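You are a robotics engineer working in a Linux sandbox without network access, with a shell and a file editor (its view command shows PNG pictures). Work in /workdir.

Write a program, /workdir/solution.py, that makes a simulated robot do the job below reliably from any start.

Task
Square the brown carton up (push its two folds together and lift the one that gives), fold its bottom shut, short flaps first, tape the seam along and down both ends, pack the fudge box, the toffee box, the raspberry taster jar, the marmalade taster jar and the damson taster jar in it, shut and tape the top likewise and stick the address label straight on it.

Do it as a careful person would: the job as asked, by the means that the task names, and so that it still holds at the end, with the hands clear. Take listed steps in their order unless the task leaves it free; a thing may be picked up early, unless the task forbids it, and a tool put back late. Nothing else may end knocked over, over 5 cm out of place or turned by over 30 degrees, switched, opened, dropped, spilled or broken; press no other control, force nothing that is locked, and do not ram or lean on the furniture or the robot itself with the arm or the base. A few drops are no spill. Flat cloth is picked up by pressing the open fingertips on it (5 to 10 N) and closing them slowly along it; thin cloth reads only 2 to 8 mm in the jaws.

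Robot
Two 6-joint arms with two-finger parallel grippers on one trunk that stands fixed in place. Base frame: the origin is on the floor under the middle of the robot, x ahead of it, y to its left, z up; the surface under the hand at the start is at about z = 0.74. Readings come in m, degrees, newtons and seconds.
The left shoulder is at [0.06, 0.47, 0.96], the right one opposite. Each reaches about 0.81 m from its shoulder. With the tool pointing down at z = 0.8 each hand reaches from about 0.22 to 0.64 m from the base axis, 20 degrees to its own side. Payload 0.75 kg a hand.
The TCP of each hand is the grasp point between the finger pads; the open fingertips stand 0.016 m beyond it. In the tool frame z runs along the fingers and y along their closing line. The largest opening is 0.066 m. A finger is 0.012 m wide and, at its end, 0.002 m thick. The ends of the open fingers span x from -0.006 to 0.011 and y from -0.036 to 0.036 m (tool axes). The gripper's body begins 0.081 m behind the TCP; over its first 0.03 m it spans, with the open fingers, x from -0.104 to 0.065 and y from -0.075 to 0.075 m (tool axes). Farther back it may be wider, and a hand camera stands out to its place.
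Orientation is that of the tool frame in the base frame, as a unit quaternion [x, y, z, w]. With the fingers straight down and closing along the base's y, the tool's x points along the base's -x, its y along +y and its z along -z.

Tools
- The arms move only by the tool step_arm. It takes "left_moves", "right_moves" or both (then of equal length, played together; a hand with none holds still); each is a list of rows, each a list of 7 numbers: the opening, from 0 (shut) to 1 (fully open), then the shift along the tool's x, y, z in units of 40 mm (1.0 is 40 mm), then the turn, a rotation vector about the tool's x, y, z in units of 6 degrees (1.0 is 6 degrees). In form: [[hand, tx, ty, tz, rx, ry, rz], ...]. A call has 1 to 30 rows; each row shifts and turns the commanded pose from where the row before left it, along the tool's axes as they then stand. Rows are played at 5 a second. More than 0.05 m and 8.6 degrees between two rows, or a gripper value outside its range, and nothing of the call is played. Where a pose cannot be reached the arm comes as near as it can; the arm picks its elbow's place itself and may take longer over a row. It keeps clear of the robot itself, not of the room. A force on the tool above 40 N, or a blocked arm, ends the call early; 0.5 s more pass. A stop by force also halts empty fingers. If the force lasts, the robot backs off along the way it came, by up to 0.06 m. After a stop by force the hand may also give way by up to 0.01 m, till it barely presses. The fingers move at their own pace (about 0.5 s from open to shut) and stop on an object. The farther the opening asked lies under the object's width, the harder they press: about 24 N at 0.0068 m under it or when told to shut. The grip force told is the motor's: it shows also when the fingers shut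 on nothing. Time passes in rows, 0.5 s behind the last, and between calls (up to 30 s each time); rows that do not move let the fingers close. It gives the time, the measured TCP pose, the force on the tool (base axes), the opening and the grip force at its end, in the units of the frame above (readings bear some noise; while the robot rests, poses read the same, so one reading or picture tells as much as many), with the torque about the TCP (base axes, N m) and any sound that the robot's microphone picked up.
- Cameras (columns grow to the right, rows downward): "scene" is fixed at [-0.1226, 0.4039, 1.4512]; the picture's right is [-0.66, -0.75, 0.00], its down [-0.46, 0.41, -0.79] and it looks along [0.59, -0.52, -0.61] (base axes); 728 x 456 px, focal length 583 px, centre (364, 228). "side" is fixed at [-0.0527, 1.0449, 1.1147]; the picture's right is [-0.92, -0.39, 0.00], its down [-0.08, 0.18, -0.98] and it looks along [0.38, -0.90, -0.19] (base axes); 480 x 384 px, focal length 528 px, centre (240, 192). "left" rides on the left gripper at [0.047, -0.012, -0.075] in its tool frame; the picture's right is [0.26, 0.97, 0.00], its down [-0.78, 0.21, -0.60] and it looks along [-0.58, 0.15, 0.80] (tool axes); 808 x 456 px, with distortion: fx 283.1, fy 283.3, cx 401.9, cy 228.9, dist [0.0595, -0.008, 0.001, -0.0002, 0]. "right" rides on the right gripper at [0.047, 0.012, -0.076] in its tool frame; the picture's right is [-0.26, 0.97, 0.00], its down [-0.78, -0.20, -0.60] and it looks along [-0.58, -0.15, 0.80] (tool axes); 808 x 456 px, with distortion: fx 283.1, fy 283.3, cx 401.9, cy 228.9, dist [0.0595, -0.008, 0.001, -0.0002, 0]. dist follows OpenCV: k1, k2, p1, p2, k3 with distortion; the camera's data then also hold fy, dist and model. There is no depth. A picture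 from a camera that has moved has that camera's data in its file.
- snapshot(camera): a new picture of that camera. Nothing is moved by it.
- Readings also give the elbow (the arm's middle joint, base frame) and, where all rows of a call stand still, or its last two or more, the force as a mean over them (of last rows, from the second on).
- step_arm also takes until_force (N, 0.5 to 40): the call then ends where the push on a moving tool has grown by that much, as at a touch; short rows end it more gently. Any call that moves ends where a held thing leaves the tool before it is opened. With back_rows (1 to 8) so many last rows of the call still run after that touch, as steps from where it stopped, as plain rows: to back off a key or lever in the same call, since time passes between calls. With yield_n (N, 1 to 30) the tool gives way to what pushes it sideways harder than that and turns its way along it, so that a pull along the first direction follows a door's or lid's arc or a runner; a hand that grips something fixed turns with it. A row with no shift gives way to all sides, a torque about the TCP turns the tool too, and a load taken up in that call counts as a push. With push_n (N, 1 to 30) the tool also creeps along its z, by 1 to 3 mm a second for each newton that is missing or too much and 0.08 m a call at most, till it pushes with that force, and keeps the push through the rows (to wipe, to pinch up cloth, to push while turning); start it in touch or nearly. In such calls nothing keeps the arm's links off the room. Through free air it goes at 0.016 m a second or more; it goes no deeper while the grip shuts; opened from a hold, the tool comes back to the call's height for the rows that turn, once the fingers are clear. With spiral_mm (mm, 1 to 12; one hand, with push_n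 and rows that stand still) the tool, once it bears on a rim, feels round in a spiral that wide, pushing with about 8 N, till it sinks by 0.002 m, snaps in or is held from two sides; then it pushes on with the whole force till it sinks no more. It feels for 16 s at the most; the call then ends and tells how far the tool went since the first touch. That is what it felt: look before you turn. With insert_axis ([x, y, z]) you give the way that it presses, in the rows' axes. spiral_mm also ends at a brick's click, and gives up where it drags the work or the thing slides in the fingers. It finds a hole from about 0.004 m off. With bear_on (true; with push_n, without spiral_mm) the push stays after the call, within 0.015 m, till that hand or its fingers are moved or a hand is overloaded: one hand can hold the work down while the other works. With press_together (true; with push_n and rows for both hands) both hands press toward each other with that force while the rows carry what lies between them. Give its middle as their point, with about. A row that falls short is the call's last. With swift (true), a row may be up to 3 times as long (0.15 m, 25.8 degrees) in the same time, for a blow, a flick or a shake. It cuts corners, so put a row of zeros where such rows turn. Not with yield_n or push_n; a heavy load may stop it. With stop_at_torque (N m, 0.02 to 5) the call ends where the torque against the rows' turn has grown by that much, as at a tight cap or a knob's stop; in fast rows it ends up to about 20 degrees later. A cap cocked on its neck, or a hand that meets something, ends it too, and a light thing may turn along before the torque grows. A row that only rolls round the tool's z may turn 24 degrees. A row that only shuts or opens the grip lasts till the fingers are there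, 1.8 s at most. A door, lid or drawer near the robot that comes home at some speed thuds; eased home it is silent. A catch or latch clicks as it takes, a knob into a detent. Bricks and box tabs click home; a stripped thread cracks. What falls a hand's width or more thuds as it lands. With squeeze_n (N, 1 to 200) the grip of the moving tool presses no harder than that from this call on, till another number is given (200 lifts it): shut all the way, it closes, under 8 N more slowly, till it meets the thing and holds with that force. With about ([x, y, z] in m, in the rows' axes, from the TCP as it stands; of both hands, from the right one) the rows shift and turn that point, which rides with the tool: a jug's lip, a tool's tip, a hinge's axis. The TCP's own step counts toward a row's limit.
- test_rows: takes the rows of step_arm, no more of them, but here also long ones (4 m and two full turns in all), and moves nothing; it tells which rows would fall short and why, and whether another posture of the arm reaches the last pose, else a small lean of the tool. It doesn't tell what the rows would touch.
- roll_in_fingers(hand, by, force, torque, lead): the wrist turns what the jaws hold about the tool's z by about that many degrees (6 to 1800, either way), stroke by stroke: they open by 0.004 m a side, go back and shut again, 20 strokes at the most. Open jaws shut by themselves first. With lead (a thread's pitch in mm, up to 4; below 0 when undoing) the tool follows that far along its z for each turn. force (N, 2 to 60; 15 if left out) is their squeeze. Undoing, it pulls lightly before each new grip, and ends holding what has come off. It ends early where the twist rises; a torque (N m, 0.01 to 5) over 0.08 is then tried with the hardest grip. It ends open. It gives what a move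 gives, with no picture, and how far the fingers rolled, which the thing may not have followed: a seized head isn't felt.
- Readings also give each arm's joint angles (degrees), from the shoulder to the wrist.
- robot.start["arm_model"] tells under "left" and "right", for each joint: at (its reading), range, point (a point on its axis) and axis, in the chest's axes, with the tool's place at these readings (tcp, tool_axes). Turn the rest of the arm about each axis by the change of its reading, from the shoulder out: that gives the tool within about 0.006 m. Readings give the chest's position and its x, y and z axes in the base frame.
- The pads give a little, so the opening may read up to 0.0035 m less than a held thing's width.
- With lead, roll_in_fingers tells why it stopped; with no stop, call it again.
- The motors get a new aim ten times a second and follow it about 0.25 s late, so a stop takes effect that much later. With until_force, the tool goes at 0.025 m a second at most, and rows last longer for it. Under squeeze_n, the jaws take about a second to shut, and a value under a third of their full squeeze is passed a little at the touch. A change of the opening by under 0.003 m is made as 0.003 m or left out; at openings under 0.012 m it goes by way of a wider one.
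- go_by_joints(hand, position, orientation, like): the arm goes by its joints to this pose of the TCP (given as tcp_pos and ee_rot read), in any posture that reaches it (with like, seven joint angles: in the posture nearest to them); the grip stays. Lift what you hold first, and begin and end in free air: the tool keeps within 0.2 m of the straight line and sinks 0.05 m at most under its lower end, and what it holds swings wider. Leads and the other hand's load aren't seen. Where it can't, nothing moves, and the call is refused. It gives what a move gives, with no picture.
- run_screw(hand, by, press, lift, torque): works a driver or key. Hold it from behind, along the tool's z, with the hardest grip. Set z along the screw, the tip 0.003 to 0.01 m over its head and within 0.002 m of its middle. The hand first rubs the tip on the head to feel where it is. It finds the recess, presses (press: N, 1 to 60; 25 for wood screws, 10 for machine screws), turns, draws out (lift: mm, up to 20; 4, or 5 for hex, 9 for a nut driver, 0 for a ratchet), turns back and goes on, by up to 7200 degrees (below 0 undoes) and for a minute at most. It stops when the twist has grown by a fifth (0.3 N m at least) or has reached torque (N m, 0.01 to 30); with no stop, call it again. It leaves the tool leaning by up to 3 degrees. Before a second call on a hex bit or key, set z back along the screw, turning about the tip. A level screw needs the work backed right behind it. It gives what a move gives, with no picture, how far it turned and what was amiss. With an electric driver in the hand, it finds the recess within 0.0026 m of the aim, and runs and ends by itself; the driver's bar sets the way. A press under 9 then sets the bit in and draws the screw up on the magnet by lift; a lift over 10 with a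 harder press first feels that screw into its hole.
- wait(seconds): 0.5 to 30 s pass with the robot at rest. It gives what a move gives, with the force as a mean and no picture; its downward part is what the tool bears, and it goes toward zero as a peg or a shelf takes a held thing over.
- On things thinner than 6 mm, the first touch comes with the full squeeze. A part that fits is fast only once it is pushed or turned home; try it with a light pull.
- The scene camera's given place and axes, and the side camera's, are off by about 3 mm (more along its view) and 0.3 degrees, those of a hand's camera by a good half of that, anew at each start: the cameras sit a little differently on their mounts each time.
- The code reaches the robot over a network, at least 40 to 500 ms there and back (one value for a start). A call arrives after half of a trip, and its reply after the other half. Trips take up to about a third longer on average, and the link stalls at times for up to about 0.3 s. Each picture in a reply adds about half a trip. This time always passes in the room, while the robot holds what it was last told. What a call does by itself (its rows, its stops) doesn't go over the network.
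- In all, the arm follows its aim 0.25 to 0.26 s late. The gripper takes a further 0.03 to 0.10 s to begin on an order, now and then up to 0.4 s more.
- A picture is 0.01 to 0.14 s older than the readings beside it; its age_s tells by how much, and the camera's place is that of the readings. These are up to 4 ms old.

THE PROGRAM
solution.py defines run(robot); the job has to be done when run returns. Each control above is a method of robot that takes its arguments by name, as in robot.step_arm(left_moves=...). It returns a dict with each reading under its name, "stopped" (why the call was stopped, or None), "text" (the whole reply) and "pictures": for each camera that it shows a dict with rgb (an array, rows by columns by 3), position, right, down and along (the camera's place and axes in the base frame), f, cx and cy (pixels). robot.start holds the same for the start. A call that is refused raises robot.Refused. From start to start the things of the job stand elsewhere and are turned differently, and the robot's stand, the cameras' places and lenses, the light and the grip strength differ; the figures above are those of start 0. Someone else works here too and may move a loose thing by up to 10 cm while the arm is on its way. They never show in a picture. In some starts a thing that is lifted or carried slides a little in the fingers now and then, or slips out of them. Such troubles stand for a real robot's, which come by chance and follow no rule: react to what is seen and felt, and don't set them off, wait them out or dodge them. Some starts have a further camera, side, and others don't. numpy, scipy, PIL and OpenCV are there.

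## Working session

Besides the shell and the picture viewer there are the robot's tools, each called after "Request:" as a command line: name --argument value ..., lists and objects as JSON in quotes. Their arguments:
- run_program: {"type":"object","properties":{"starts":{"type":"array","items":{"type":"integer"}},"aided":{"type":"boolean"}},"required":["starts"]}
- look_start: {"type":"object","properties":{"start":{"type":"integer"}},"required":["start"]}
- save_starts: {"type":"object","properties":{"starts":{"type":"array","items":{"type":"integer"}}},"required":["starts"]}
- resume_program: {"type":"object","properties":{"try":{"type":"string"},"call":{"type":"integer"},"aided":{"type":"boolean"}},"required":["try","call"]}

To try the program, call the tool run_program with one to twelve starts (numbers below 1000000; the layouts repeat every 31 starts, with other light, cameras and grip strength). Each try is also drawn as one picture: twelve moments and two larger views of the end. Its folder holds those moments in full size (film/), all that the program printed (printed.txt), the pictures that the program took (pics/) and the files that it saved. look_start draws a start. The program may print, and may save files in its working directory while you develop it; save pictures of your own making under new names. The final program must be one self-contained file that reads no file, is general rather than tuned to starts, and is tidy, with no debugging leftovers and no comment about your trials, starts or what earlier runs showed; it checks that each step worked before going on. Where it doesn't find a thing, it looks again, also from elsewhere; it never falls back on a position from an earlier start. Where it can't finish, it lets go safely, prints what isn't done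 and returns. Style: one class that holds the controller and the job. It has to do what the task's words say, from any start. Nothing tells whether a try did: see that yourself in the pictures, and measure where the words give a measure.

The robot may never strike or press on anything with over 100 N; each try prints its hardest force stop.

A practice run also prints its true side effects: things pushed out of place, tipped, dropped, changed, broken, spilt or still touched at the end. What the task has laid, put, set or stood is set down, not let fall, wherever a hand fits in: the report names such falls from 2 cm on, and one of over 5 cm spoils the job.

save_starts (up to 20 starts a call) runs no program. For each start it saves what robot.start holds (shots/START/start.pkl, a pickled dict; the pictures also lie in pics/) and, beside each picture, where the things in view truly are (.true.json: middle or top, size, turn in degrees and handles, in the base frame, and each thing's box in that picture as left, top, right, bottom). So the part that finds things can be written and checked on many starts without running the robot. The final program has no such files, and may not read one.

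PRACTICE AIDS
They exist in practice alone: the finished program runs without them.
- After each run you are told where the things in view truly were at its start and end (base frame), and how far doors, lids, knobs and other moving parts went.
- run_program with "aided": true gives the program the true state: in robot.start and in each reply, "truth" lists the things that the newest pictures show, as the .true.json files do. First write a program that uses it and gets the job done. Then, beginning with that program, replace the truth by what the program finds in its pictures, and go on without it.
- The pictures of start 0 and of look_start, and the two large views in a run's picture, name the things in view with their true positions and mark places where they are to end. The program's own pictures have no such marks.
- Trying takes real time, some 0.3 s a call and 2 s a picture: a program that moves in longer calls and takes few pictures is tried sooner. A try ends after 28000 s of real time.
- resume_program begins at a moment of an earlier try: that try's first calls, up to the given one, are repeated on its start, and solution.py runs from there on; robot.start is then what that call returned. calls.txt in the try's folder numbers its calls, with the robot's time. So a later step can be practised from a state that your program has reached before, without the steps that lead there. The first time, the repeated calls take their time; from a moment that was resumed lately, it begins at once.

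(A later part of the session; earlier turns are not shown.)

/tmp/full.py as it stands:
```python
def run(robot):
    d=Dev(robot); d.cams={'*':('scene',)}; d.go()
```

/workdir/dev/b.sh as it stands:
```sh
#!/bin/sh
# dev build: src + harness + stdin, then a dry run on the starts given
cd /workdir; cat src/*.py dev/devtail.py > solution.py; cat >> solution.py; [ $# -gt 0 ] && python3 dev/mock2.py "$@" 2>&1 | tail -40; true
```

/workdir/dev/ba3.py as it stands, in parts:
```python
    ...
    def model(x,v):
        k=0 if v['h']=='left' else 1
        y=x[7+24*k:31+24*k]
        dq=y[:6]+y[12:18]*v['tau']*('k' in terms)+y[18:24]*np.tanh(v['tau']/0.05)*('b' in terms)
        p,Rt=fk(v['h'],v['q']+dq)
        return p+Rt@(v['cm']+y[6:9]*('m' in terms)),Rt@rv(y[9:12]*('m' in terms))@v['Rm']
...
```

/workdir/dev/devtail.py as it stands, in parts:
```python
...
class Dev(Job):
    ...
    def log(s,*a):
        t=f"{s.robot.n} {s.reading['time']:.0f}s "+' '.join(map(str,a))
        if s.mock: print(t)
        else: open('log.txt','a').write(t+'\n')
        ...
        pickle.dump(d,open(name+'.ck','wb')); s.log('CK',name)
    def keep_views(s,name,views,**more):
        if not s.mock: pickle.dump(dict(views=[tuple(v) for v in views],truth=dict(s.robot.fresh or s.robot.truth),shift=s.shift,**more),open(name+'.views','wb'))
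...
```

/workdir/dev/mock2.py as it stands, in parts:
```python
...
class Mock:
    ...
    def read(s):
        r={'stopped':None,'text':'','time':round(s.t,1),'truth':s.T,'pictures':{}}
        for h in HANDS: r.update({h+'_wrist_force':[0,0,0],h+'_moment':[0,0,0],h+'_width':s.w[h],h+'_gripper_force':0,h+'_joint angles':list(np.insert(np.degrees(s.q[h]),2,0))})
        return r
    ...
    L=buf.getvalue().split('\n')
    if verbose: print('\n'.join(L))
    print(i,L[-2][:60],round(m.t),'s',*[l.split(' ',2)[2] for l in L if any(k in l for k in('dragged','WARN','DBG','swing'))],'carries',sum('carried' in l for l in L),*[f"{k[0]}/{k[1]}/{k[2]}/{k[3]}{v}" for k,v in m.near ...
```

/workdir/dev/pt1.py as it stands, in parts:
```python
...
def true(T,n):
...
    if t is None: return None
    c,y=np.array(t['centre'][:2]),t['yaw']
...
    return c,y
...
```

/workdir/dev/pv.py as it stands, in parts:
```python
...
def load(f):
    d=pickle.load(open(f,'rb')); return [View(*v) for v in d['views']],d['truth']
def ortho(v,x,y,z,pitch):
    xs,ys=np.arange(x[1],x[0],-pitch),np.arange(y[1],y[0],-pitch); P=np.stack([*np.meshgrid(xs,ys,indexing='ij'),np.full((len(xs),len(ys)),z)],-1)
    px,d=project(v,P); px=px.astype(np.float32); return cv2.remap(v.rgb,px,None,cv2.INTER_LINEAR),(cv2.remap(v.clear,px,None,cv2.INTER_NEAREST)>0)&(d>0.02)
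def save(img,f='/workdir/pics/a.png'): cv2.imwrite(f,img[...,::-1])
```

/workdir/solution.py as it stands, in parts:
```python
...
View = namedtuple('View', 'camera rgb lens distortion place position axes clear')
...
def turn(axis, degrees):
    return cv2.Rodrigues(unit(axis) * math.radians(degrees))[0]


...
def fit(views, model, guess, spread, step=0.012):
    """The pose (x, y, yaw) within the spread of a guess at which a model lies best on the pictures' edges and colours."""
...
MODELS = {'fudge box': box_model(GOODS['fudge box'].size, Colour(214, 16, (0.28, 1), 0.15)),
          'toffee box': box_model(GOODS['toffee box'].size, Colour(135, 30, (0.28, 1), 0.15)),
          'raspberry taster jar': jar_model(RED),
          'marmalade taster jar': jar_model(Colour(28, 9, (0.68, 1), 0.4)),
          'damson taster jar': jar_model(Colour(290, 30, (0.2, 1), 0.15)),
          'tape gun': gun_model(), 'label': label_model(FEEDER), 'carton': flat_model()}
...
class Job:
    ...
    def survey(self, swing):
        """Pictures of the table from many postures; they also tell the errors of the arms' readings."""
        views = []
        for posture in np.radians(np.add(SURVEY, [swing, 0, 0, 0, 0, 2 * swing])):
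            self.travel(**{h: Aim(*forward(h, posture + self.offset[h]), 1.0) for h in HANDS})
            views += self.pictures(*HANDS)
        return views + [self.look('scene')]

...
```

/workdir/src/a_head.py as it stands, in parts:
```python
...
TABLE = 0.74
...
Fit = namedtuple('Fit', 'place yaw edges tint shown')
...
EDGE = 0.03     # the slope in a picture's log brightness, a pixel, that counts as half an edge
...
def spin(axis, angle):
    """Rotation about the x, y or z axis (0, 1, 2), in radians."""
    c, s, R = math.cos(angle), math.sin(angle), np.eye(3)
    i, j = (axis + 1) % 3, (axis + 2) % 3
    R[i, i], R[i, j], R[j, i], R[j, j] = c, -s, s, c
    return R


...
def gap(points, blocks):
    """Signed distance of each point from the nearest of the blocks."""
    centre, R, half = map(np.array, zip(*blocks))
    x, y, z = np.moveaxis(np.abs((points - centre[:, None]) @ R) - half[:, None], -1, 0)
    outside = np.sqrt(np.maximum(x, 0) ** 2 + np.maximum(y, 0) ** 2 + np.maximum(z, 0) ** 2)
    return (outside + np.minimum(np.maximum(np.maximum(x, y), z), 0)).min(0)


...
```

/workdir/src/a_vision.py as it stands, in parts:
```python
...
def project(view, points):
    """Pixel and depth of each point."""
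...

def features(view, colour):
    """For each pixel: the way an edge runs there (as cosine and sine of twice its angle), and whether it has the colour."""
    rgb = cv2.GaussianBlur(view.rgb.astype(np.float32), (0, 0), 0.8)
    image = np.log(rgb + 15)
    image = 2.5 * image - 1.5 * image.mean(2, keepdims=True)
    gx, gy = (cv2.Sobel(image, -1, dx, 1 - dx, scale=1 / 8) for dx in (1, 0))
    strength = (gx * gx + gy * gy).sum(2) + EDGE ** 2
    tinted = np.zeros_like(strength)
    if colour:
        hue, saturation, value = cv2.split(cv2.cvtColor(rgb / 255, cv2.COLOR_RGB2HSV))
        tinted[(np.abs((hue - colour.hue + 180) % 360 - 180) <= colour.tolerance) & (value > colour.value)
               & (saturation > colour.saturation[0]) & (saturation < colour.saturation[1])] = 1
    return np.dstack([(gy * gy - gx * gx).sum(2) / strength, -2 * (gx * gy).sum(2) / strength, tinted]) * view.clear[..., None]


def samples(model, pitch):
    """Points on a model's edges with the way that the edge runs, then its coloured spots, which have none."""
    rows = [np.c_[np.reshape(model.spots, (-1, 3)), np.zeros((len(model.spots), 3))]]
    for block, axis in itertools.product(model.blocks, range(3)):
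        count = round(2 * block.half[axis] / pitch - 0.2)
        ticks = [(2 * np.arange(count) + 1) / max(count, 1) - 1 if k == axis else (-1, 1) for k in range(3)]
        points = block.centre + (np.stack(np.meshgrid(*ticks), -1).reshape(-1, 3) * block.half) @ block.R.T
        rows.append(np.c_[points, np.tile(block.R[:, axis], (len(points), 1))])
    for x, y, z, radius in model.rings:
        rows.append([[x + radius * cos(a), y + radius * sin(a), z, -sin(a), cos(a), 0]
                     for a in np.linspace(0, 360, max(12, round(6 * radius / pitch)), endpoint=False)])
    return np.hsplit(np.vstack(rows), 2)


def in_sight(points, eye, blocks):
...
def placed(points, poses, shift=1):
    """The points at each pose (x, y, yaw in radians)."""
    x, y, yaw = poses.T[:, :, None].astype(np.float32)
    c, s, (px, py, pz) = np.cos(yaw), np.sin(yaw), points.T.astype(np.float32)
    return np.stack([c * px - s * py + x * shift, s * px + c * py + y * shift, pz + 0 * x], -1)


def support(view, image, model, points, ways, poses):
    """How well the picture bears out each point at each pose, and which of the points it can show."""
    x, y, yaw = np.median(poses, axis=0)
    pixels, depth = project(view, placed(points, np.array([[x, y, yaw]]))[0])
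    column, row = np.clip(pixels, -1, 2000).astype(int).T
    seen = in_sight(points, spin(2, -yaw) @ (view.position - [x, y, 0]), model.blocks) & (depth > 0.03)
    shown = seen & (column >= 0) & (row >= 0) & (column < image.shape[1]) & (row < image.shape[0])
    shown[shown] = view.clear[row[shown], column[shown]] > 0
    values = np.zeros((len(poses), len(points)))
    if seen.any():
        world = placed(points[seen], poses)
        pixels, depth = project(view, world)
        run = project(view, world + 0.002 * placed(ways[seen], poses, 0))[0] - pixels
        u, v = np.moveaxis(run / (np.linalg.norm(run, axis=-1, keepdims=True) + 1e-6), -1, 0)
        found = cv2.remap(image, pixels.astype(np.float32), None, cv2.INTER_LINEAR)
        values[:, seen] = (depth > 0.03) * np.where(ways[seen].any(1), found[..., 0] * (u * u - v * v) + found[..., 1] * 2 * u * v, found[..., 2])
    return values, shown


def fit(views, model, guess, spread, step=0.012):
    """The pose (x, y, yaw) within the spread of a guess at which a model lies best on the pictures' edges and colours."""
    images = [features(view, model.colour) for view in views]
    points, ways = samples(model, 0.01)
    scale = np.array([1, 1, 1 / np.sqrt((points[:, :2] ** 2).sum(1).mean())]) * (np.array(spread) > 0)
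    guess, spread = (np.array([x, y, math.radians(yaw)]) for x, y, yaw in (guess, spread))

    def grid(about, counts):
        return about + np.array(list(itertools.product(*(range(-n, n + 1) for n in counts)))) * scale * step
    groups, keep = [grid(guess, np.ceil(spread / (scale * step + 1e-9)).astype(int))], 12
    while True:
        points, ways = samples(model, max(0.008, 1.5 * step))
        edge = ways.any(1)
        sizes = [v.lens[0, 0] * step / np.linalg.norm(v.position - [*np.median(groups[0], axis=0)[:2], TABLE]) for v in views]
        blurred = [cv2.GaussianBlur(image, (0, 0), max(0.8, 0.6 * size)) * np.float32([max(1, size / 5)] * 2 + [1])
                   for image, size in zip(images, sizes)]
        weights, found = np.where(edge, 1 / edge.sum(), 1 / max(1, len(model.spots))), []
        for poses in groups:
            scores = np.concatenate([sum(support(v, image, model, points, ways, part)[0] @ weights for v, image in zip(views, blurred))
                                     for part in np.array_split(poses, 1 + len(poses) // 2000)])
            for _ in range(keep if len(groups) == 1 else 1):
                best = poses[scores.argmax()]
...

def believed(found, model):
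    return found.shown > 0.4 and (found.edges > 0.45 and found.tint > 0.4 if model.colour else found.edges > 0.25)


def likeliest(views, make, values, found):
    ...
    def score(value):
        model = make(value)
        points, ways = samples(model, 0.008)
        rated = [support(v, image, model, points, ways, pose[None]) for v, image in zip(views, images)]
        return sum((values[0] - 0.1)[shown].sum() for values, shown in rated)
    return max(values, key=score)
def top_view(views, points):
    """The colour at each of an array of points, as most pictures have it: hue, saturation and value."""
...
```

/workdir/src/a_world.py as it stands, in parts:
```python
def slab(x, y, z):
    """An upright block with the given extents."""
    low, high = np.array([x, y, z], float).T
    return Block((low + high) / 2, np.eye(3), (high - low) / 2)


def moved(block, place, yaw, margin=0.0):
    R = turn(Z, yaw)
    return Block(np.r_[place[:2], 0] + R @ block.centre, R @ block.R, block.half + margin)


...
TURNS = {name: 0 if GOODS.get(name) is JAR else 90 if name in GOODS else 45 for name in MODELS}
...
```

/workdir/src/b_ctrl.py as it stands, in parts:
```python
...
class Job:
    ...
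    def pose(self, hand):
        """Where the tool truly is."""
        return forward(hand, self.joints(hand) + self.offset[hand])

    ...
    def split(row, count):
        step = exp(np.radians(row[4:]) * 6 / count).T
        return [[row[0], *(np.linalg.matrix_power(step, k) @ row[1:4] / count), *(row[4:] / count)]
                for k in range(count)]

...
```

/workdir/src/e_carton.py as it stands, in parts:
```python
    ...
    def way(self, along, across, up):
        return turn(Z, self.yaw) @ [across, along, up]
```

Request:
run_program --starts '[0,6,12,20]' --aided true

```text
start 0: the program ran to its end; ended at 208 s after 120 calls; force stops 0; side effects: none; picture: runs/063_start0/film.png
truly, at the start (base frame, m): brown carton middle [0.42, -0.065, 0.742], turned -90.0 degrees; fudge box middle [0.609, -0.219, 0.754], turned -16.0 degrees; brown carton inside top [0.375, -0.065, 0.818], turned -90.0 degrees; toffee box middle [0.613, -0.3, 0.757], turned 19.0 degrees; raspberry taster jar middle [0.332, 0.106, 0.761], turned 81.0 degrees; marmalade taster jar middle [0.483, 0.091, 0.761], turned -70.0 degrees; damson taster jar middle [0.345, 0.172, 0.761], turned -23.0 degrees; address label middle [0.63, 0.07, 0.815], turned -90.0 degrees; brown carton back bottom flap middle [0.331, -0.215, 0.751], turned to 0.0 degrees (shut 90.0, open 0.0); brown carton back wall middle [0.42, -0.215, 0.751], turned to 178.0 degrees (shut 90.0, open 0.0); brown carton left bottom flap middle [0.335, -0.035, 0.748], turned to 0.0 degrees (shut 90.0, open 0.0); brown carton back top flap middle [0.509, -0.215, 0.751], turned to 0.0 degrees (shut 90.0, open 0.0); brown carton front bottom flap middle [0.331, -0.065, 0.742], turned to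 0.0 degrees (shut 90.0, open 0.0); brown carton left wall middle [0.42, -0.035, 0.748], turned to 2.0 degrees (shut 90.0, open 0.0); brown carton front top flap middle [0.509, -0.065, 0.742], turned to 0.0 degrees (shut 90.0, open 0.0); brown carton left top flap middle [0.505, -0.035, 0.748], turned to 0.0 degrees (shut 90.0, open 0.0)
truly, at the end (base frame, m): brown carton middle [0.42, -0.065, 0.742], turned -90.0 degrees; fudge box middle [0.609, -0.219, 0.754], turned -16.0 degrees; brown carton inside top [0.375, -0.065, 0.818], turned -90.0 degrees; toffee box middle [0.613, -0.3, 0.757], turned 19.0 degrees; raspberry taster jar middle [0.332, 0.106, 0.761], turned 81.0 degrees; marmalade taster jar middle [0.483, 0.091, 0.761], turned -70.0 degrees; damson taster jar middle [0.345, 0.172, 0.761], turned -23.0 degrees; address label middle [0.63, 0.07, 0.815], turned -90.0 degrees; red tape gun middle [0.429, -0.451, 0.769], turned 10.0 degrees; brown carton right bottom flap middle [0.335, -0.245, 0.744], turned to -0.0 degrees (shut 90.0, open 0.0); teal t-shirt middle [0.609, 0.361, 0.775], its own corners (two of the hem, then the upper outer ends) [[0.634, 0.301, 0.741], [0.586, 0.351, 0.741], [0.62, 0.467, 0.741], [0.648, 0.385, 0.741]], the middle of its top edge [0.631, 0.377, 0.817], 17% lying open; brown carton right wall middle [0.42, -0.245, 0.744], turned to 2.0 degrees (shut 90.0, open 0.0); brown carton back bottom flap middle [0.331, -0.215, 0.751], turned to 0.0 degrees (shut 90.0, open 0.0)
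truly, parts that move: brown carton back bottom flap turns from 90 (shut) to 0 (open) degrees: 0 at the start, 0 to 0 on the way, 0 at the end; brown carton back wall turns from 90 (shut) to 0 (open) degrees: 178 at the start, 178 to 178 on the way, 178 at the end; brown carton left bottom flap turns from 90 (shut) to 0 (open) degrees: 0 at the start, 0 to 0 on the way, 0 at the end; brown carton back top flap turns from 90 (shut) to 0 (open) degrees: 0 at the start, 0 to 0 on the way, 0 at the end; brown carton front bottom flap turns from 90 (shut) to 0 (open) degrees: 0 at the start, 0 to 0 on the way, 0 at the end; brown carton left wall turns from 90 (shut) to 0 (open) degrees: 2 at the start, 2 to 2 on the way, 2 at the end; brown carton front top flap turns from 90 (shut) to 0 (open) degrees: 0 at the start, 0 to 0 on the way, 0 at the end; brown carton left top flap turns from 90 (shut) to 0 (open) degrees: 0 at the start, 0 to 0 on the way, 0 at the end
the carton is nowhere to be seen; trying again
the carton is nowhere to be seen; trying again
failed 0  Mishap('the carton is nowhere to be seen')

start 6: the program ran to its end; ended at 240 s after 120 calls; force stops 0; side effects: none; picture: runs/063_start6/film.png
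truly, at the start (base frame, m): brown carton middle [0.37, -0.18, 0.742], turned -74.0 degrees; fudge box middle [0.633, -0.19, 0.754], turned -104.0 degrees; brown carton inside top [0.327, -0.193, 0.818], turned -74.0 degrees; toffee box middle [0.603, -0.333, 0.757], turned 76.0 degrees; raspberry taster jar middle [0.302, 0.016, 0.761], turned -47.0 degrees; marmalade taster jar middle [0.463, 0.094, 0.761], turned -13.0 degrees; damson taster jar middle [0.452, 0.02, 0.761], turned 124.0 degrees; address label middle [0.575, 0.012, 0.815], turned -122.0 degrees; brown carton back wall middle [0.412, -0.324, 0.751], turned to 178.0 degrees (shut 90.0, open 0.0); brown carton back top flap middle [0.498, -0.299, 0.751], turned to 0.0 degrees (shut 90.0, open 0.0); brown carton back bottom flap middle [0.327, -0.349, 0.751], turned to 0.0 degrees (shut 90.0, open 0.0); red tape gun middle [0.437, -0.499, 0.769], turned 13.0 degrees; brown carton left wall middle [0.362, -0.151, 0.748], turned to 2.0 degrees (shut 90.0, open 0.0); brown carton front top flap middle [0.455, -0.155, 0.742], turned to 0.0 degrees (shut 90.0, open 0.0); brown carton front bottom flap middle [0.285, -0.205, 0.742], turned to 0.0 degrees (shut 90.0, open 0.0); brown carton left top flap middle [0.443, -0.127, 0.748], turned to 0.0 degrees (shut 90.0, open 0.0)
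truly, at the end (base frame, m): brown carton middle [0.37, -0.18, 0.742], turned -74.0 degrees; fudge box middle [0.633, -0.19, 0.754], turned -104.0 degrees; brown carton inside top [0.327, -0.193, 0.818], turned -74.0 degrees; toffee box middle [0.603, -0.333, 0.757], turned 76.0 degrees; raspberry taster jar middle [0.302, 0.016, 0.761], turned -47.0 degrees; marmalade taster jar middle [0.463, 0.094, 0.761], turned -13.0 degrees; damson taster jar middle [0.452, 0.02, 0.761], turned 124.0 degrees; address label middle [0.575, 0.012, 0.815], turned -122.0 degrees; red tape gun middle [0.437, -0.499, 0.769], turned 13.0 degrees; brown carton right bottom flap middle [0.339, -0.377, 0.744], turned to -0.0 degrees (shut 90.0, open 0.0); brown carton back bottom flap middle [0.327, -0.349, 0.751], turned to 0.0 degrees (shut 90.0, open 0.0); brown carton right wall middle [0.421, -0.353, 0.744], turned to 2.0 degrees (shut 90.0, open 0.0); brown carton back wall middle [0.412, -0.324, 0.751], turned to 178.0 degrees (shut 90.0, open 0.0); brown carton back top flap middle [0.498, -0.299, 0.751], turned to 0.0 degrees (shut 90.0, open 0.0)
truly, parts that move: brown carton back wall turns from 90 (shut) to 0 (open) degrees: 178 at the start, 178 to 178 on the way, 178 at the end; brown carton back top flap turns from 90 (shut) to 0 (open) degrees: 0 at the start, 0 to 0 on the way, 0 at the end; brown carton back bottom flap turns from 90 (shut) to 0 (open) degrees: 0 at the start, 0 to 0 on the way, 0 at the end; brown carton left wall turns from 90 (shut) to 0 (open) degrees: 2 at the start, 2 to 2 on the way, 2 at the end; brown carton front top flap turns from 90 (shut) to 0 (open) degrees: 0 at the start, 0 to 0 on the way, 0 at the end; brown carton front bottom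 flap turns from 90 (shut) to 0 (open) degrees: 0 at the start, 0 to 0 on the way, 0 at the end; brown carton left top flap turns from 90 (shut) to 0 (open) degrees: 0 at the start, 0 to 0 on the way, 0 at the end; brown carton left bottom flap turns from 90 (shut) to 0 (open) degrees: 0 at the start, 0 to 0 on the way, 0 at the end
the carton is nowhere to be seen; trying again
the carton is nowhere to be seen; trying again
failed 0  Mishap('the carton is nowhere to be seen')

start 12: the program ran to its end; ended at 66 s after 44 calls; force stops 0; side effects: none; picture: runs/063_start12/film.png
truly, at the start (base frame, m): brown carton middle [0.397, -0.005, 0.742], turned -110.0 degrees; fudge box middle [0.601, 0.08, 0.754], turned 148.0 degrees; brown carton inside top [0.355, 0.01, 0.818], turned -110.0 degrees; toffee box middle [0.627, -0.117, 0.757], turned -12.0 degrees; raspberry taster jar middle [0.353, 0.182, 0.761], turned -82.0 degrees; marmalade taster jar middle [0.439, 0.186, 0.761], turned -58.0 degrees; damson taster jar middle [0.461, 0.32, 0.761], turned -158.0 degrees; address label middle [0.614, 0.208, 0.815], turned -90.0 degrees; brown carton back wall middle [0.346, -0.146, 0.751], turned to 178.0 degrees (shut 90.0, open 0.0); brown carton back bottom flap middle [0.262, -0.116, 0.751], turned to 0.0 degrees (shut 90.0, open 0.0); brown carton left wall middle [0.407, 0.023, 0.748], turned to 2.0 degrees (shut 90.0, open 0.0); brown carton front bottom flap middle [0.313, 0.025, 0.742], turned to 0.0 degrees (shut 90.0, open 0.0); brown carton right bottom flap middle [0.256, -0.146, 0.744], turned to -0.0 degrees (shut 90.0, open 0.0); brown carton back top flap middle [0.429, -0.176, 0.751], turned to 0.0 degrees (shut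 90.0, open 0.0); brown carton left bottom flap middle [0.327, 0.052, 0.748], turned to 0.0 degrees (shut 90.0, open 0.0); brown carton front top flap middle [0.48, -0.035, 0.742], turned to 0.0 degrees (shut 90.0, open 0.0)
truly, at the end (base frame, m): brown carton middle [0.397, -0.005, 0.742], turned -110.0 degrees; fudge box middle [0.601, 0.08, 0.754], turned 148.0 degrees; brown carton inside top [0.355, 0.01, 0.818], turned -110.0 degrees; toffee box middle [0.627, -0.117, 0.757], turned -12.0 degrees; raspberry taster jar middle [0.353, 0.182, 0.761], turned -82.0 degrees; marmalade taster jar middle [0.439, 0.186, 0.761], turned -58.0 degrees; damson taster jar middle [0.461, 0.32, 0.761], turned -158.0 degrees; address label middle [0.614, 0.208, 0.815], turned -90.0 degrees; teal t-shirt middle [0.609, 0.461, 0.775], its own corners (two of the hem, then the upper outer ends) [[0.634, 0.401, 0.741], [0.586, 0.451, 0.741], [0.62, 0.567, 0.741], [0.648, 0.485, 0.741]], the middle of its top edge [0.631, 0.477, 0.817], 17% lying open; label feeder middle [0.64, 0.208, 0.777], turned -90.0 degrees; brown carton left bottom flap middle [0.327, 0.052, 0.748], turned to 0.0 degrees (shut 90.0, open 0.0); brown carton left wall middle [0.407, 0.023, 0.748], turned to 2.0 degrees (shut 90.0, open 0.0); brown carton left top flap middle [0.487, -0.005, 0.748], turned to 0.0 degrees (shut 90.0, open 0.0); brown carton front bottom flap middle [0.313, 0.025, 0.742], turned to 0.0 degrees (shut 90.0, open 0.0); brown carton front top flap middle [0.48, -0.035, 0.742], turned to 0.0 degrees (shut 90.0, open 0.0); red tape gun middle [0.447, -0.329, 0.769], turned 14.0 degrees
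truly, parts that move: brown carton back wall turns from 90 (shut) to 0 (open) degrees: 178 at the start, 178 to 178 on the way, 178 at the end; brown carton back bottom flap turns from 90 (shut) to 0 (open) degrees: 0 at the start, 0 to 0 on the way, 0 at the end; brown carton left wall turns from 90 (shut) to 0 (open) degrees: 2 at the start, 2 to 2 on the way, 2 at the end; brown carton front bottom flap turns from 90 (shut) to 0 (open) degrees: 0 at the start, 0 to 0 on the way, 0 at the end; brown carton right bottom flap turns from 90 (shut) to 0 (open) degrees: -0 at the start, -0 to -0 on the way, -0 at the end; brown carton back top flap turns from 90 (shut) to 0 (open) degrees: 0 at the start, 0 to 0 on the way, 0 at the end; brown carton left bottom flap turns from 90 (shut) to 0 (open) degrees: 0 at the start, 0 to 0 on the way, 0 at the end; brown carton front top flap turns from 90 (shut) to 0 (open) degrees: 0 at the start, 0 to 0 on the way, 0 at the end
failed 1  TypeError("Dev.keep_views() got multiple values for argument 'name'")

start 20: the program ran to its end; ended at 88 s after 44 calls; force stops 0; side effects: none; picture: runs/063_start20/film.png
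truly, at the start (base frame, m): brown carton middle [0.47, 0.085, 0.742], turned -90.0 degrees; fudge box middle [0.64, 0.092, 0.754], turned -79.0 degrees; brown carton inside top [0.425, 0.085, 0.818], turned -90.0 degrees; toffee box middle [0.645, -0.145, 0.757], turned 40.0 degrees; raspberry taster jar middle [0.322, 0.265, 0.761], turned -81.0 degrees; marmalade taster jar middle [0.455, 0.303, 0.761], turned 38.0 degrees; damson taster jar middle [0.586, 0.25, 0.761], turned -91.0 degrees; address label middle [0.68, 0.22, 0.815], turned -90.0 degrees; brown carton back bottom flap middle [0.381, -0.065, 0.751], turned to 0.0 degrees (shut 90.0, open 0.0); brown carton front bottom flap middle [0.381, 0.085, 0.742], turned to 0.0 degrees (shut 90.0, open 0.0); brown carton back wall middle [0.47, -0.065, 0.751], turned to 178.0 degrees (shut 90.0, open 0.0); brown carton left bottom flap middle [0.385, 0.115, 0.748], turned to 0.0 degrees (shut 90.0, open 0.0); brown carton left wall middle [0.47, 0.115, 0.748], turned to 2.0 degrees (shut 90.0, open 0.0); brown carton back top flap middle [0.559, -0.065, 0.751], turned to 0.0 degrees (shut 90.0, open 0.0); brown carton front top flap middle [0.559, 0.085, 0.742], turned to 0.0 degrees (shut 90.0, open 0.0); brown carton left top flap middle [0.555, 0.115, 0.748], turned to 0.0 degrees (shut 90.0, open 0.0)
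truly, at the end (base frame, m): brown carton middle [0.47, 0.085, 0.742], turned -90.0 degrees; fudge box middle [0.64, 0.092, 0.754], turned -79.0 degrees; brown carton inside top [0.425, 0.085, 0.818], turned -90.0 degrees; toffee box middle [0.645, -0.145, 0.757], turned 40.0 degrees; raspberry taster jar middle [0.322, 0.265, 0.761], turned -81.0 degrees; marmalade taster jar middle [0.455, 0.303, 0.761], turned 38.0 degrees; damson taster jar middle [0.586, 0.25, 0.761], turned -91.0 degrees; address label middle [0.68, 0.22, 0.815], turned -90.0 degrees; brown carton left bottom flap middle [0.385, 0.115, 0.748], turned to 0.0 degrees (shut 90.0, open 0.0); brown carton front bottom flap middle [0.381, 0.085, 0.742], turned to 0.0 degrees (shut 90.0, open 0.0); brown carton left wall middle [0.47, 0.115, 0.748], turned to 2.0 degrees (shut 90.0, open 0.0); brown carton left top flap middle [0.555, 0.115, 0.748], turned to 0.0 degrees (shut 90.0, open 0.0); brown carton front top flap middle [0.559, 0.085, 0.742], turned to 0.0 degrees (shut 90.0, open 0.0); brown carton back bottom flap middle [0.381, -0.065, 0.751], turned to 0.0 degrees (shut 90.0, open 0.0); brown carton back wall middle [0.47, -0.065, 0.751], turned to 178.0 degrees (shut 90.0, open 0.0); brown carton right bottom flap middle [0.385, -0.095, 0.744], turned to -0.0 degrees (shut 90.0, open 0.0)
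truly, parts that move: brown carton back bottom flap turns from 90 (shut) to 0 (open) degrees: 0 at the start, 0 to 0 on the way, 0 at the end; brown carton front bottom flap turns from 90 (shut) to 0 (open) degrees: 0 at the start, 0 to 0 on the way, 0 at the end; brown carton back wall turns from 90 (shut) to 0 (open) degrees: 178 at the start, 178 to 178 on the way, 178 at the end; brown carton left bottom flap turns from 90 (shut) to 0 (open) degrees: 0 at the start, 0 to 0 on the way, 0 at the end; brown carton left wall turns from 90 (shut) to 0 (open) degrees: 2 at the start, 2 to 2 on the way, 2 at the end; brown carton back top flap turns from 90 (shut) to 0 (open) degrees: 0 at the start, 0 to 0 on the way, 0 at the end; brown carton front top flap turns from 90 (shut) to 0 (open) degrees: 0 at the start, 0 to 0 on the way, 0 at the end; brown carton left top flap turns from 90 (shut) to 0 (open) degrees: 0 at the start, 0 to 0 on the way, 0 at the end
failed 1  TypeError("Dev.keep_views() got multiple values for argument 'name'")
```

```bash
cd /workdir && sed -i 's/def keep_views(s,name,views,\*\*more)/def keep_views(s,file,views,**more)/; s/open(name+.\.views.,/open(file+".views",/' dev/devtail.py && sh dev/b.sh < /tmp/full.py && cat runs/063_start0/log.txt | cut -c1-200 && cat dev/pv.py && cat > dev/pt2.py <<'EOF'
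import sys,pickle,runpy,time; import numpy as np
G=runpy.run_path('/workdir/solution.py'); globals().update(G)
for r in sys.argv[1:]:
    d=pickle.load(open(f'/workdir/runs/{r}/survey.views','rb')); V=[View(*v) for v in d['views']]
    t=d['truth']['brown carton']; y=t['yaw']%180-90; c=np.array(t['centre'][:2])-turn(Z,y)[:2,1]*0.075
    f=fit(V,MODELS['carton'],(0.47,0,0),(0.25,0.55,45),0.022); g=fit(V,MODELS['carton'],(*c,y),(0.01,0.01,3),0.004)
    print(r,c,y,f,g)
EOF
python3 dev/pt2.py 063_start0 063_start6 063_start12 063_start20
```

```text
0 0s == stage 0 study
37 35s calibrated [ 0.1  0.3 -0.   0.5 -1.4  4.2] [-1.7 -0.  -0.3  3.2  1.8  0.2]
37 35s WARN recover  the carton is nowhere to be seen
77 106s calibrated [ 0.2  0.1  0.2  0.5 -1.5  4.3] [-1.6  0.  -0.3  3.2  1.8  0.1]
77 106s WARN recover  the carton is nowhere to be seen
117 176s calibrated [ 0.2  0.   0.3  0.5 -1.5  4.3] [-1.5  0.1 -0.4  3.2  1.8  0.1]
117 176s WARN failed 0  the carton is nowhere to be seen @ ['study', 'study', 'check', 'check']
"""offline perception helpers"""
import pickle,glob,json,time,sys
exec(open('/workdir/src/a_head.py').read()); exec(open('/workdir/src/a_vision.py').read()); exec(open('/workdir/src/a_world.py').read())
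np.set_printoptions(suppress=True,precision=3,linewidth=200)
def load(f):
    d=pickle.load(open(f,'rb')); return [View(*v) for v in d['views']],d['truth']
def ortho(v,x,y,z,pitch):
    xs,ys=np.arange(x[1],x[0],-pitch),np.arange(y[1],y[0],-pitch); P=np.stack([*np.meshgrid(xs,ys,indexing='ij'),np.full((len(xs),len(ys)),z)],-1)
    px,d=project(v,P); px=px.astype(np.float32); return cv2.remap(v.rgb,px,None,cv2.INTER_LINEAR),(cv2.remap(v.clear,px,None,cv2.INTER_NEAREST)>0)&(d>0.02)
def save(img,f='/workdir/pics/a.png'): cv2.imwrite(f,img[...,::-1])
063_start0 [ 0.42 -0.14] 0.0 Fit(place=array([ 0.7275, -0.0588]), yaw=-2.2886028799671108, edges=np.float64(0.2289942631943933), tint=np.float64(0.0), shown=np.float64(8.292713567839195)) Fit(place=array([ 0.419, -0.145]), yaw=-0.31208221090460603, edges=np.float64(0.5008263691917428), tint=np.float64(0.0), shown=np.float64(4.983668341708543))
063_start6 [ 0.3907 -0.2521] 16.0 Fit(place=array([ 0.6508, -0.099 ]), yaw=0.8582260799876665, edges=np.float64(0.2352096230800696), tint=np.float64(0.0), shown=np.float64(7.516331658291457)) Fit(place=array([ 0.3989, -0.2508]), yaw=17.040274036348688, edges=np.float64(0.5118778868421402), tint=np.float64(0.0), shown=np.float64(4.0879396984924625))
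063_start12 [ 0.3713 -0.0755] -20.0 Fit(place=array([ 0.6477, -0.1193]), yaw=2.5746782399629997, edges=np.float64(0.28647907168372216), tint=np.float64(0.0), shown=np.float64(7.767587939698492)) Fit(place=array([ 0.3661, -0.0765]), yaw=-20.10402740363487, edges=np.float64(0.5082580709289091), tint=np.float64(0.0), shown=np.float64(5.0201005025125625))
063_start20 [0.47 0.01] 0.0 Fit(place=array([0.4683, 0.0151]), yaw=1.001263759985611, edges=np.float64(0.521666411542426), tint=np.float64(0.0), shown=np.float64(5.89321608040201)) Fit(place=array([0.4682, 0.0153]), yaw=1.0402740363486869, edges=np.float64(0.5216817975594531), tint=np.float64(0.0), shown=np.float64(5.8957286432160805))
```

```bash
cd /workdir && cat dev/pt1.py && python3 - <<'EOF'
exec(open('dev/pv.py').read())
out=[]
for r in ('063_start0','063_start6','063_start20'):
    V,T=load(f'runs/{r}/survey.views')
    L=[]
    for v in V:
        im,ok=ortho(v,(0.15,0.85),(-0.6,0.5),0.745,0.0025); L.append(np.ma.array(im,mask=np.dstack([~ok]*3)))
    out.append(np.ma.median(np.ma.stack(L),axis=0).filled(0).astype(np.uint8))
save(np.hstack(out))
EOF
```

```text
exec(open('/workdir/dev/pv.py').read())
def true(T,n):
    t=T.get({'tape gun':'red tape gun','label':'address label','carton':'brown carton'}.get(n,n))
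    if t is None: return None
    c,y=np.array(t['centre'][:2]),t['yaw']
    if n in('label','carton'): y+=90
    if n=='carton': c=c-(turn(Z,y)@Y)[:2]*0.075
    return c,y
R={'tape gun':((0.46,-0.42,7),(0.12,0.16,20)),'label':((0.62,0.08,0),(0.12,0.25,45)),'carton':((0.41,-0.12,0),(0.14,0.2,30))}
if __name__=='__main__':
  for f in sys.argv[1:]:
    V,T=load(f); print(f)
    for n,m in MODELS.items():
        t=time.time(); g,s=R.get(n,((0.47,0,0),(0.27,0.52,0 if 'jar' in n else 90))); F=fit(V,m,g,s); tr=true(T,n)
        print(f'  {n[:9]:9}',((F.place-tr[0])*1000).round(1) if tr else F.place,round((F.yaw-tr[1]+90)%180-90,1) if tr and 'jar' not in n else '',np.round(F[2:],2),round(time.time()-t,1))
```

View /workdir/pics/a.png

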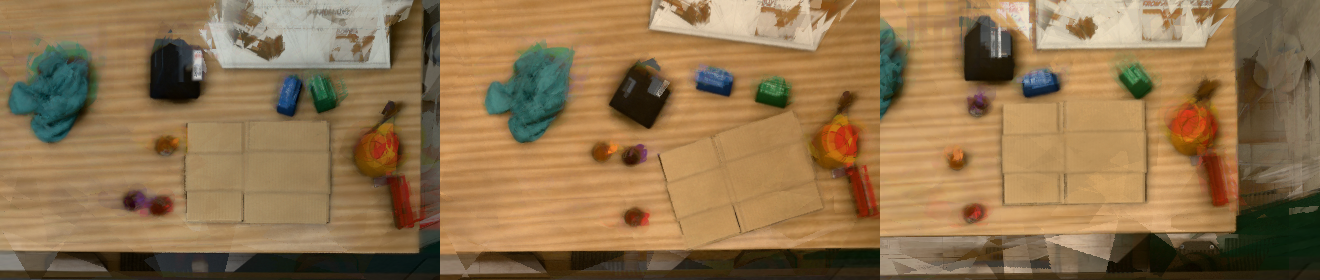

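```bash
cd /workdir && python3 - <<'EOF'
s=open('src/a_vision.py').read()
a=s.index('def features('); b=s.index('def samples(')
s=s[:a]+'''def features(view, colour):
    """For each pixel: the way an edge runs (as cosine and sine of twice its angle), whether it has the colour, and 1.

    All four are zero where an arm is in the way."""
    rgb = cv2.GaussianBlur(view.rgb.astype(np.float32), (0, 0), 0.8)
    image = np.log(rgb + 15)
    image = 2.5 * image - 1.5 * image.mean(2, keepdims=True)
    gx, gy = (cv2.Sobel(image, -1, dx, 1 - dx, scale=1 / 8) for dx in (1, 0))
    strength = (gx * gx + gy * gy).sum(2) + EDGE ** 2
    tinted = np.zeros_like(strength)
    if colour:
        hue, saturation, value = cv2.split(cv2.cvtColor(rgb / 255, cv2.COLOR_RGB2HSV))
        tinted[(np.abs((hue - colour.hue + 180) % 360 - 180) <= colour.tolerance) & (value > colour.value)
               & (saturation > colour.saturation[0]) & (saturation < colour.saturation[1])] = 1
    layers = [(gy * gy - gx * gx).sum(2) / strength, -2 * (gx * gy).sum(2) / strength, tinted, np.ones_like(tinted)]
    return np.dstack(layers) * view.clear[..., None]


'''+s[b:]
a=s.index('def support('); b=s.index('def believed(')
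s=s[:a]+'''def support(view, image, model, points, ways, poses):
    """How well the picture bears out each point at each pose, and whether it shows that point at all."""
    x, y, yaw = np.median(poses, axis=0)
    seen = in_sight(points, spin(2, -yaw) @ (view.position - [x, y, 0]), model.blocks)
    result = np.zeros((2, len(poses), len(points)), np.float32)
    if seen.any():
        world = placed(points[seen], poses)
        pixels, depth = project(view, world)
        run = project(view, world + 0.002 * placed(ways[seen], poses, 0))[0] - pixels
        u, v = np.moveaxis(run / (np.linalg.norm(run, axis=-1, keepdims=True) + 1e-6), -1, 0)
        found = cv2.remap(image, pixels.astype(np.float32), None, cv2.INTER_LINEAR) * (depth > 0.03)[..., None]
        along = found[..., 0] * (u * u - v * v) + found[..., 1] * 2 * u * v
        result[:, :, seen] = np.where(ways[seen].any(1), along, found[..., 2]), found[..., 3]
    return result


def fit(views, model, guess, spread, step=0.012):
    """The pose (x, y, yaw) within the spread of a guess at which a model lies best on the pictures' edges and colours."""
    images = [features(view, model.colour) for view in views]
    points, ways = samples(model, 0.01)
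    scale = np.array([1, 1, 1 / np.sqrt((points[:, :2] ** 2).sum(1).mean())]) * (np.array(spread) > 0)
    guess, spread = (np.array([x, y, math.radians(yaw)]) for x, y, yaw in (guess, spread))

    def grid(about, counts):
        return about + np.array(list(itertools.product(*(range(-n, n + 1) for n in counts)))) * scale * step

    def rate(poses, doubt):
        """Mean support of the edges and of the spots; the less is shown, the less it counts."""
        borne, shown = sum(support(v, image, model, points, ways, poses) for v, image in zip(views, blurred)) @ parts
        return borne / (shown + doubt), shown
    groups, keep = [grid(guess, np.ceil(spread / (scale * step + 1e-9)).astype(int))], 12
    while True:
        points, ways = samples(model, max(0.008, 1.5 * step))
        parts = np.column_stack([part / max(1, part.sum()) for part in (ways.any(1), ~ways.any(1))])
        sizes = [v.lens[0, 0] * step / np.linalg.norm(v.position - [*np.median(groups[0], axis=0)[:2], TABLE]) for v in views]
        blurred = [cv2.GaussianBlur(image, (0, 0), max(0.8, 0.6 * size)) * np.float32([max(1, size / 5)] * 2 + [1, 1])
                   for image, size in zip(images, sizes)]
        found = []
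        for poses in groups:
            scores = np.concatenate([rate(part, 1)[0].sum(1) for part in np.array_split(poses, 1 + len(poses) // 2000)])
            for _ in range(keep if len(groups) == 1 else 1):
                best = poses[scores.argmax()]
                found.append((scores.max(), best))
                scores[(np.abs(poses - best) <= 2.1 * scale * step).all(1)] = -np.inf
        found.sort(key=lambda pair: -pair[0])
        if step < 0.0005:
            break
        step, keep = step / 2, max(1, keep // 2)
        groups = [grid(pose, 2 * (scale > 0)) for _, pose in found[:2 * keep]]
    best = found[0][1]
    ((edges, tint),), ((shown, _),) = rate(best[None], 0.01)
    return Fit(best[:2], math.degrees(best[2]), edges, tint, shown)


'''+s[b:]
s=s.replace('''        rated = [support(v, image, model, points, ways, pose[None]) for v, image in zip(views, images)]
        return sum((values[0] - 0.1)[shown].sum() for values, shown in rated)''','''        borne, shown = sum(support(v, image, model, points, ways, pose[None]) for v, image in zip(views, images)).sum((1, 2))
        return borne - 0.1 * shown''')
open('src/a_vision.py','w').write(s)
s=open('dev/pt1.py').read()
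s=s.replace("g,s=R.get(n,((0.47,0,0),(0.27,0.52,0 if 'jar' in n else 90))); F=fit(V,m,g,s);","F=fit(V,m,(0.47,0,0),(0.25,0.55,TURNS[n]),0.022 if n=='carton' else 0.016);")
s=s.replace("print(f'  {n[:9]:9}',","print(f' {n[:3]}',").replace("round(time.time()-t,1))","round(time.time()-t),end=';')").replace("print(f)","print('\\n',f[5:16])").replace(".round(1) if tr else F.place",".round() if tr else F.place")
open('dev/pt1.py','w').write(s)
EOF
export OMP_NUM_THREADS=1 OPENBLAS_NUM_THREADS=1; python3 dev/pt1.py runs/063_start{0,6}/survey.views > /tmp/a & python3 dev/pt1.py runs/063_start{12,20}/survey.views runs/062_start15/survey.views > /tmp/b; wait; cat /tmp/a /tmp/b
```

```text
 063_start0/
 fud [-3. -4.] -0.7 [0.81 0.95 9.22] 4; tof [-3. -4.] -0.3 [0.76 0.94 7.83] 3; ras [ 1. -3.]  [0.79 1.   6.34] 1; mar [-0. -4.]  [ 0.75  0.95 11.79] 2; dam [ 1. -3.]  [0.85 0.97 7.25] 2; tap [-2. -4.] 0.5 [0.76 0.95 4.92] 8; lab [-0. -4.] -0.3 [ 0.9   0.97 10.64] 4; car [276. 590.] 4.3 [0.25 0.   4.52] 10;
 063_start6/
 fud [6. 5.] 1.0 [0.73 0.74 9.63] 3; tof [8. 5.] 0.8 [0.74 0.77 7.77] 3; ras [3. 2.]  [0.86 1.   6.56] 1; mar [4. 4.]  [0.79 0.94 8.5 ] 1; dam [3. 4.]  [0.87 0.99 8.3 ] 2; tap [12.  1.] 1.4 [0.75 0.99 4.79] 7; lab [4. 5.] 1.3 [0.84 0.96 8.83] 4; car [8. 1.] 1.0 [0.51 0.   4.08] 9;
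 063_start12
 fud [-5. -1.] 0.1 [ 0.78  0.81 10.23] 4; tof [-5. -2.] -0.2 [ 0.73  0.68 10.43] 3; ras [-4. -1.]  [0.85 0.99 8.51] 1; mar [-4. -2.]  [0.83 0.85 9.11] 1; dam [-5. -1.]  [0.91 1.   6.51] 1; tap [-4. -3.] 0.7 [0.77 0.95 6.26] 8; lab [-5. -1.] 0.3 [0.89 1.   9.46] 4; car [161. -60.] 1.4 [0.31 0.   6.95] 9;
 063_start20
 fud [-5.  8.] -0.2 [0.79 0.75 9.45] 3; tof [-1.  9.] 0.7 [0.76 0.78 9.3 ] 3; ras [-7.  4.]  [0.85 0.98 8.44] 1; mar [-7.  6.]  [0.79 0.51 7.12] 1; dam [-6.  7.]  [0.9  1.   9.41] 2; tap [2. 5.] 1.2 [0.75 0.98 7.01] 7; lab [-5.  9.] 0.8 [0.91 1.   9.45] 4; car [-2.  5.] 1.0 [0.52 0.   5.89] 10;
 062_start15
 fud [2. 1.] -0.0 [0.79 0.78 9.56] 3; tof [4. 2.] 1.0 [0.68 0.82 8.57] 3; ras [4. 1.]  [0.76 0.98 8.24] 1; mar [4. 2.]  [0.76 0.93 9.93] 1; dam [5. 0.]  [0.86 0.97 8.38] 1; tap [8. 1.] 0.9 [0.76 0.97 5.69] 7; lab [3. 2.] -0.0 [ 0.89  1.   10.6 ] 3; car [ 6. -1.] 1.0 [0.53 0.   5.64] 9;
```

```bash
cd /workdir && cat > /tmp/t.py <<'EOF'
exec(open('/workdir/dev/pt1.py').read().split("if __name__")[0])
out=[]
for r in ('063_start0','063_start6','063_start12','063_start20','062_start15'):
    V,T=load(f'runs/{r}/survey.views'); c,y=true(T,'carton')
    P=np.stack(np.meshgrid(np.arange(0.85,0.19,-0.004),np.arange(0.5,-0.6,-0.004),0.748,indexing='ij'),-1)[:,:,0]
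    h,s,v=top_view(V,P); g=gap(P.reshape(-1,3),[moved(slab((-.127,.127),(-.18,.18),(0,1)),c,y)]).reshape(h.shape)
    i,o=g<-0.01,(g>0.01)&(g<0.05)
    print(r,*[np.percentile(a[m],[10,50,90]).round(2) for a in (h,s,v) for m in (i,o)],'med',[np.median(a).round(2) for a in (h,s,v)])
    out.append(np.vstack([np.clip((h-np.median(h))*15+128,0,255),np.clip((s-np.median(s))*700+128,0,255)]).astype(np.uint8))
cv2.imwrite('pics/a.png',np.hstack(out))
EOF
python3 /tmp/t.py
```

```text
063_start0 [35.08 36.56 38.  ] [31.69 33.91 37.14] [0.39 0.41 0.43] [0.36 0.45 0.59] [0.58 0.62 0.65] [0.42 0.6  0.68] med [np.float32(34.91), np.float32(0.44), np.float32(0.59)]
063_start6 [32.22 33.12 34.07] [30.   31.68 34.55] [0.51 0.53 0.55] [0.49 0.57 0.83] [0.67 0.71 0.76] [0.3  0.68 0.8 ] med [np.float32(31.72), np.float32(0.55), np.float32(0.71)]
063_start12 [34.09 35.23 37.39] [30.53 33.   36.34] [0.38 0.41 0.43] [0.37 0.44 0.66] [0.71 0.76 0.83] [0.44 0.74 0.83] med [np.float32(33.96), np.float32(0.42), np.float32(0.72)]
063_start20 [33.75 34.33 34.8 ] [30.95 32.45 58.71] [0.49 0.5  0.51] [0.46 0.51 0.61] [0.71 0.75 0.78] [0.42 0.76 0.83] med [np.float32(33.86), np.float32(0.5), np.float32(0.68)]
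062_start15 [34.86 35.7  36.46] [31.85 33.51 35.85] [0.46 0.48 0.5 ] [0.47 0.52 0.64] [0.61 0.64 0.68] [0.49 0.63 0.71] med [np.float32(34.29), np.float32(0.49), np.float32(0.63)]
```

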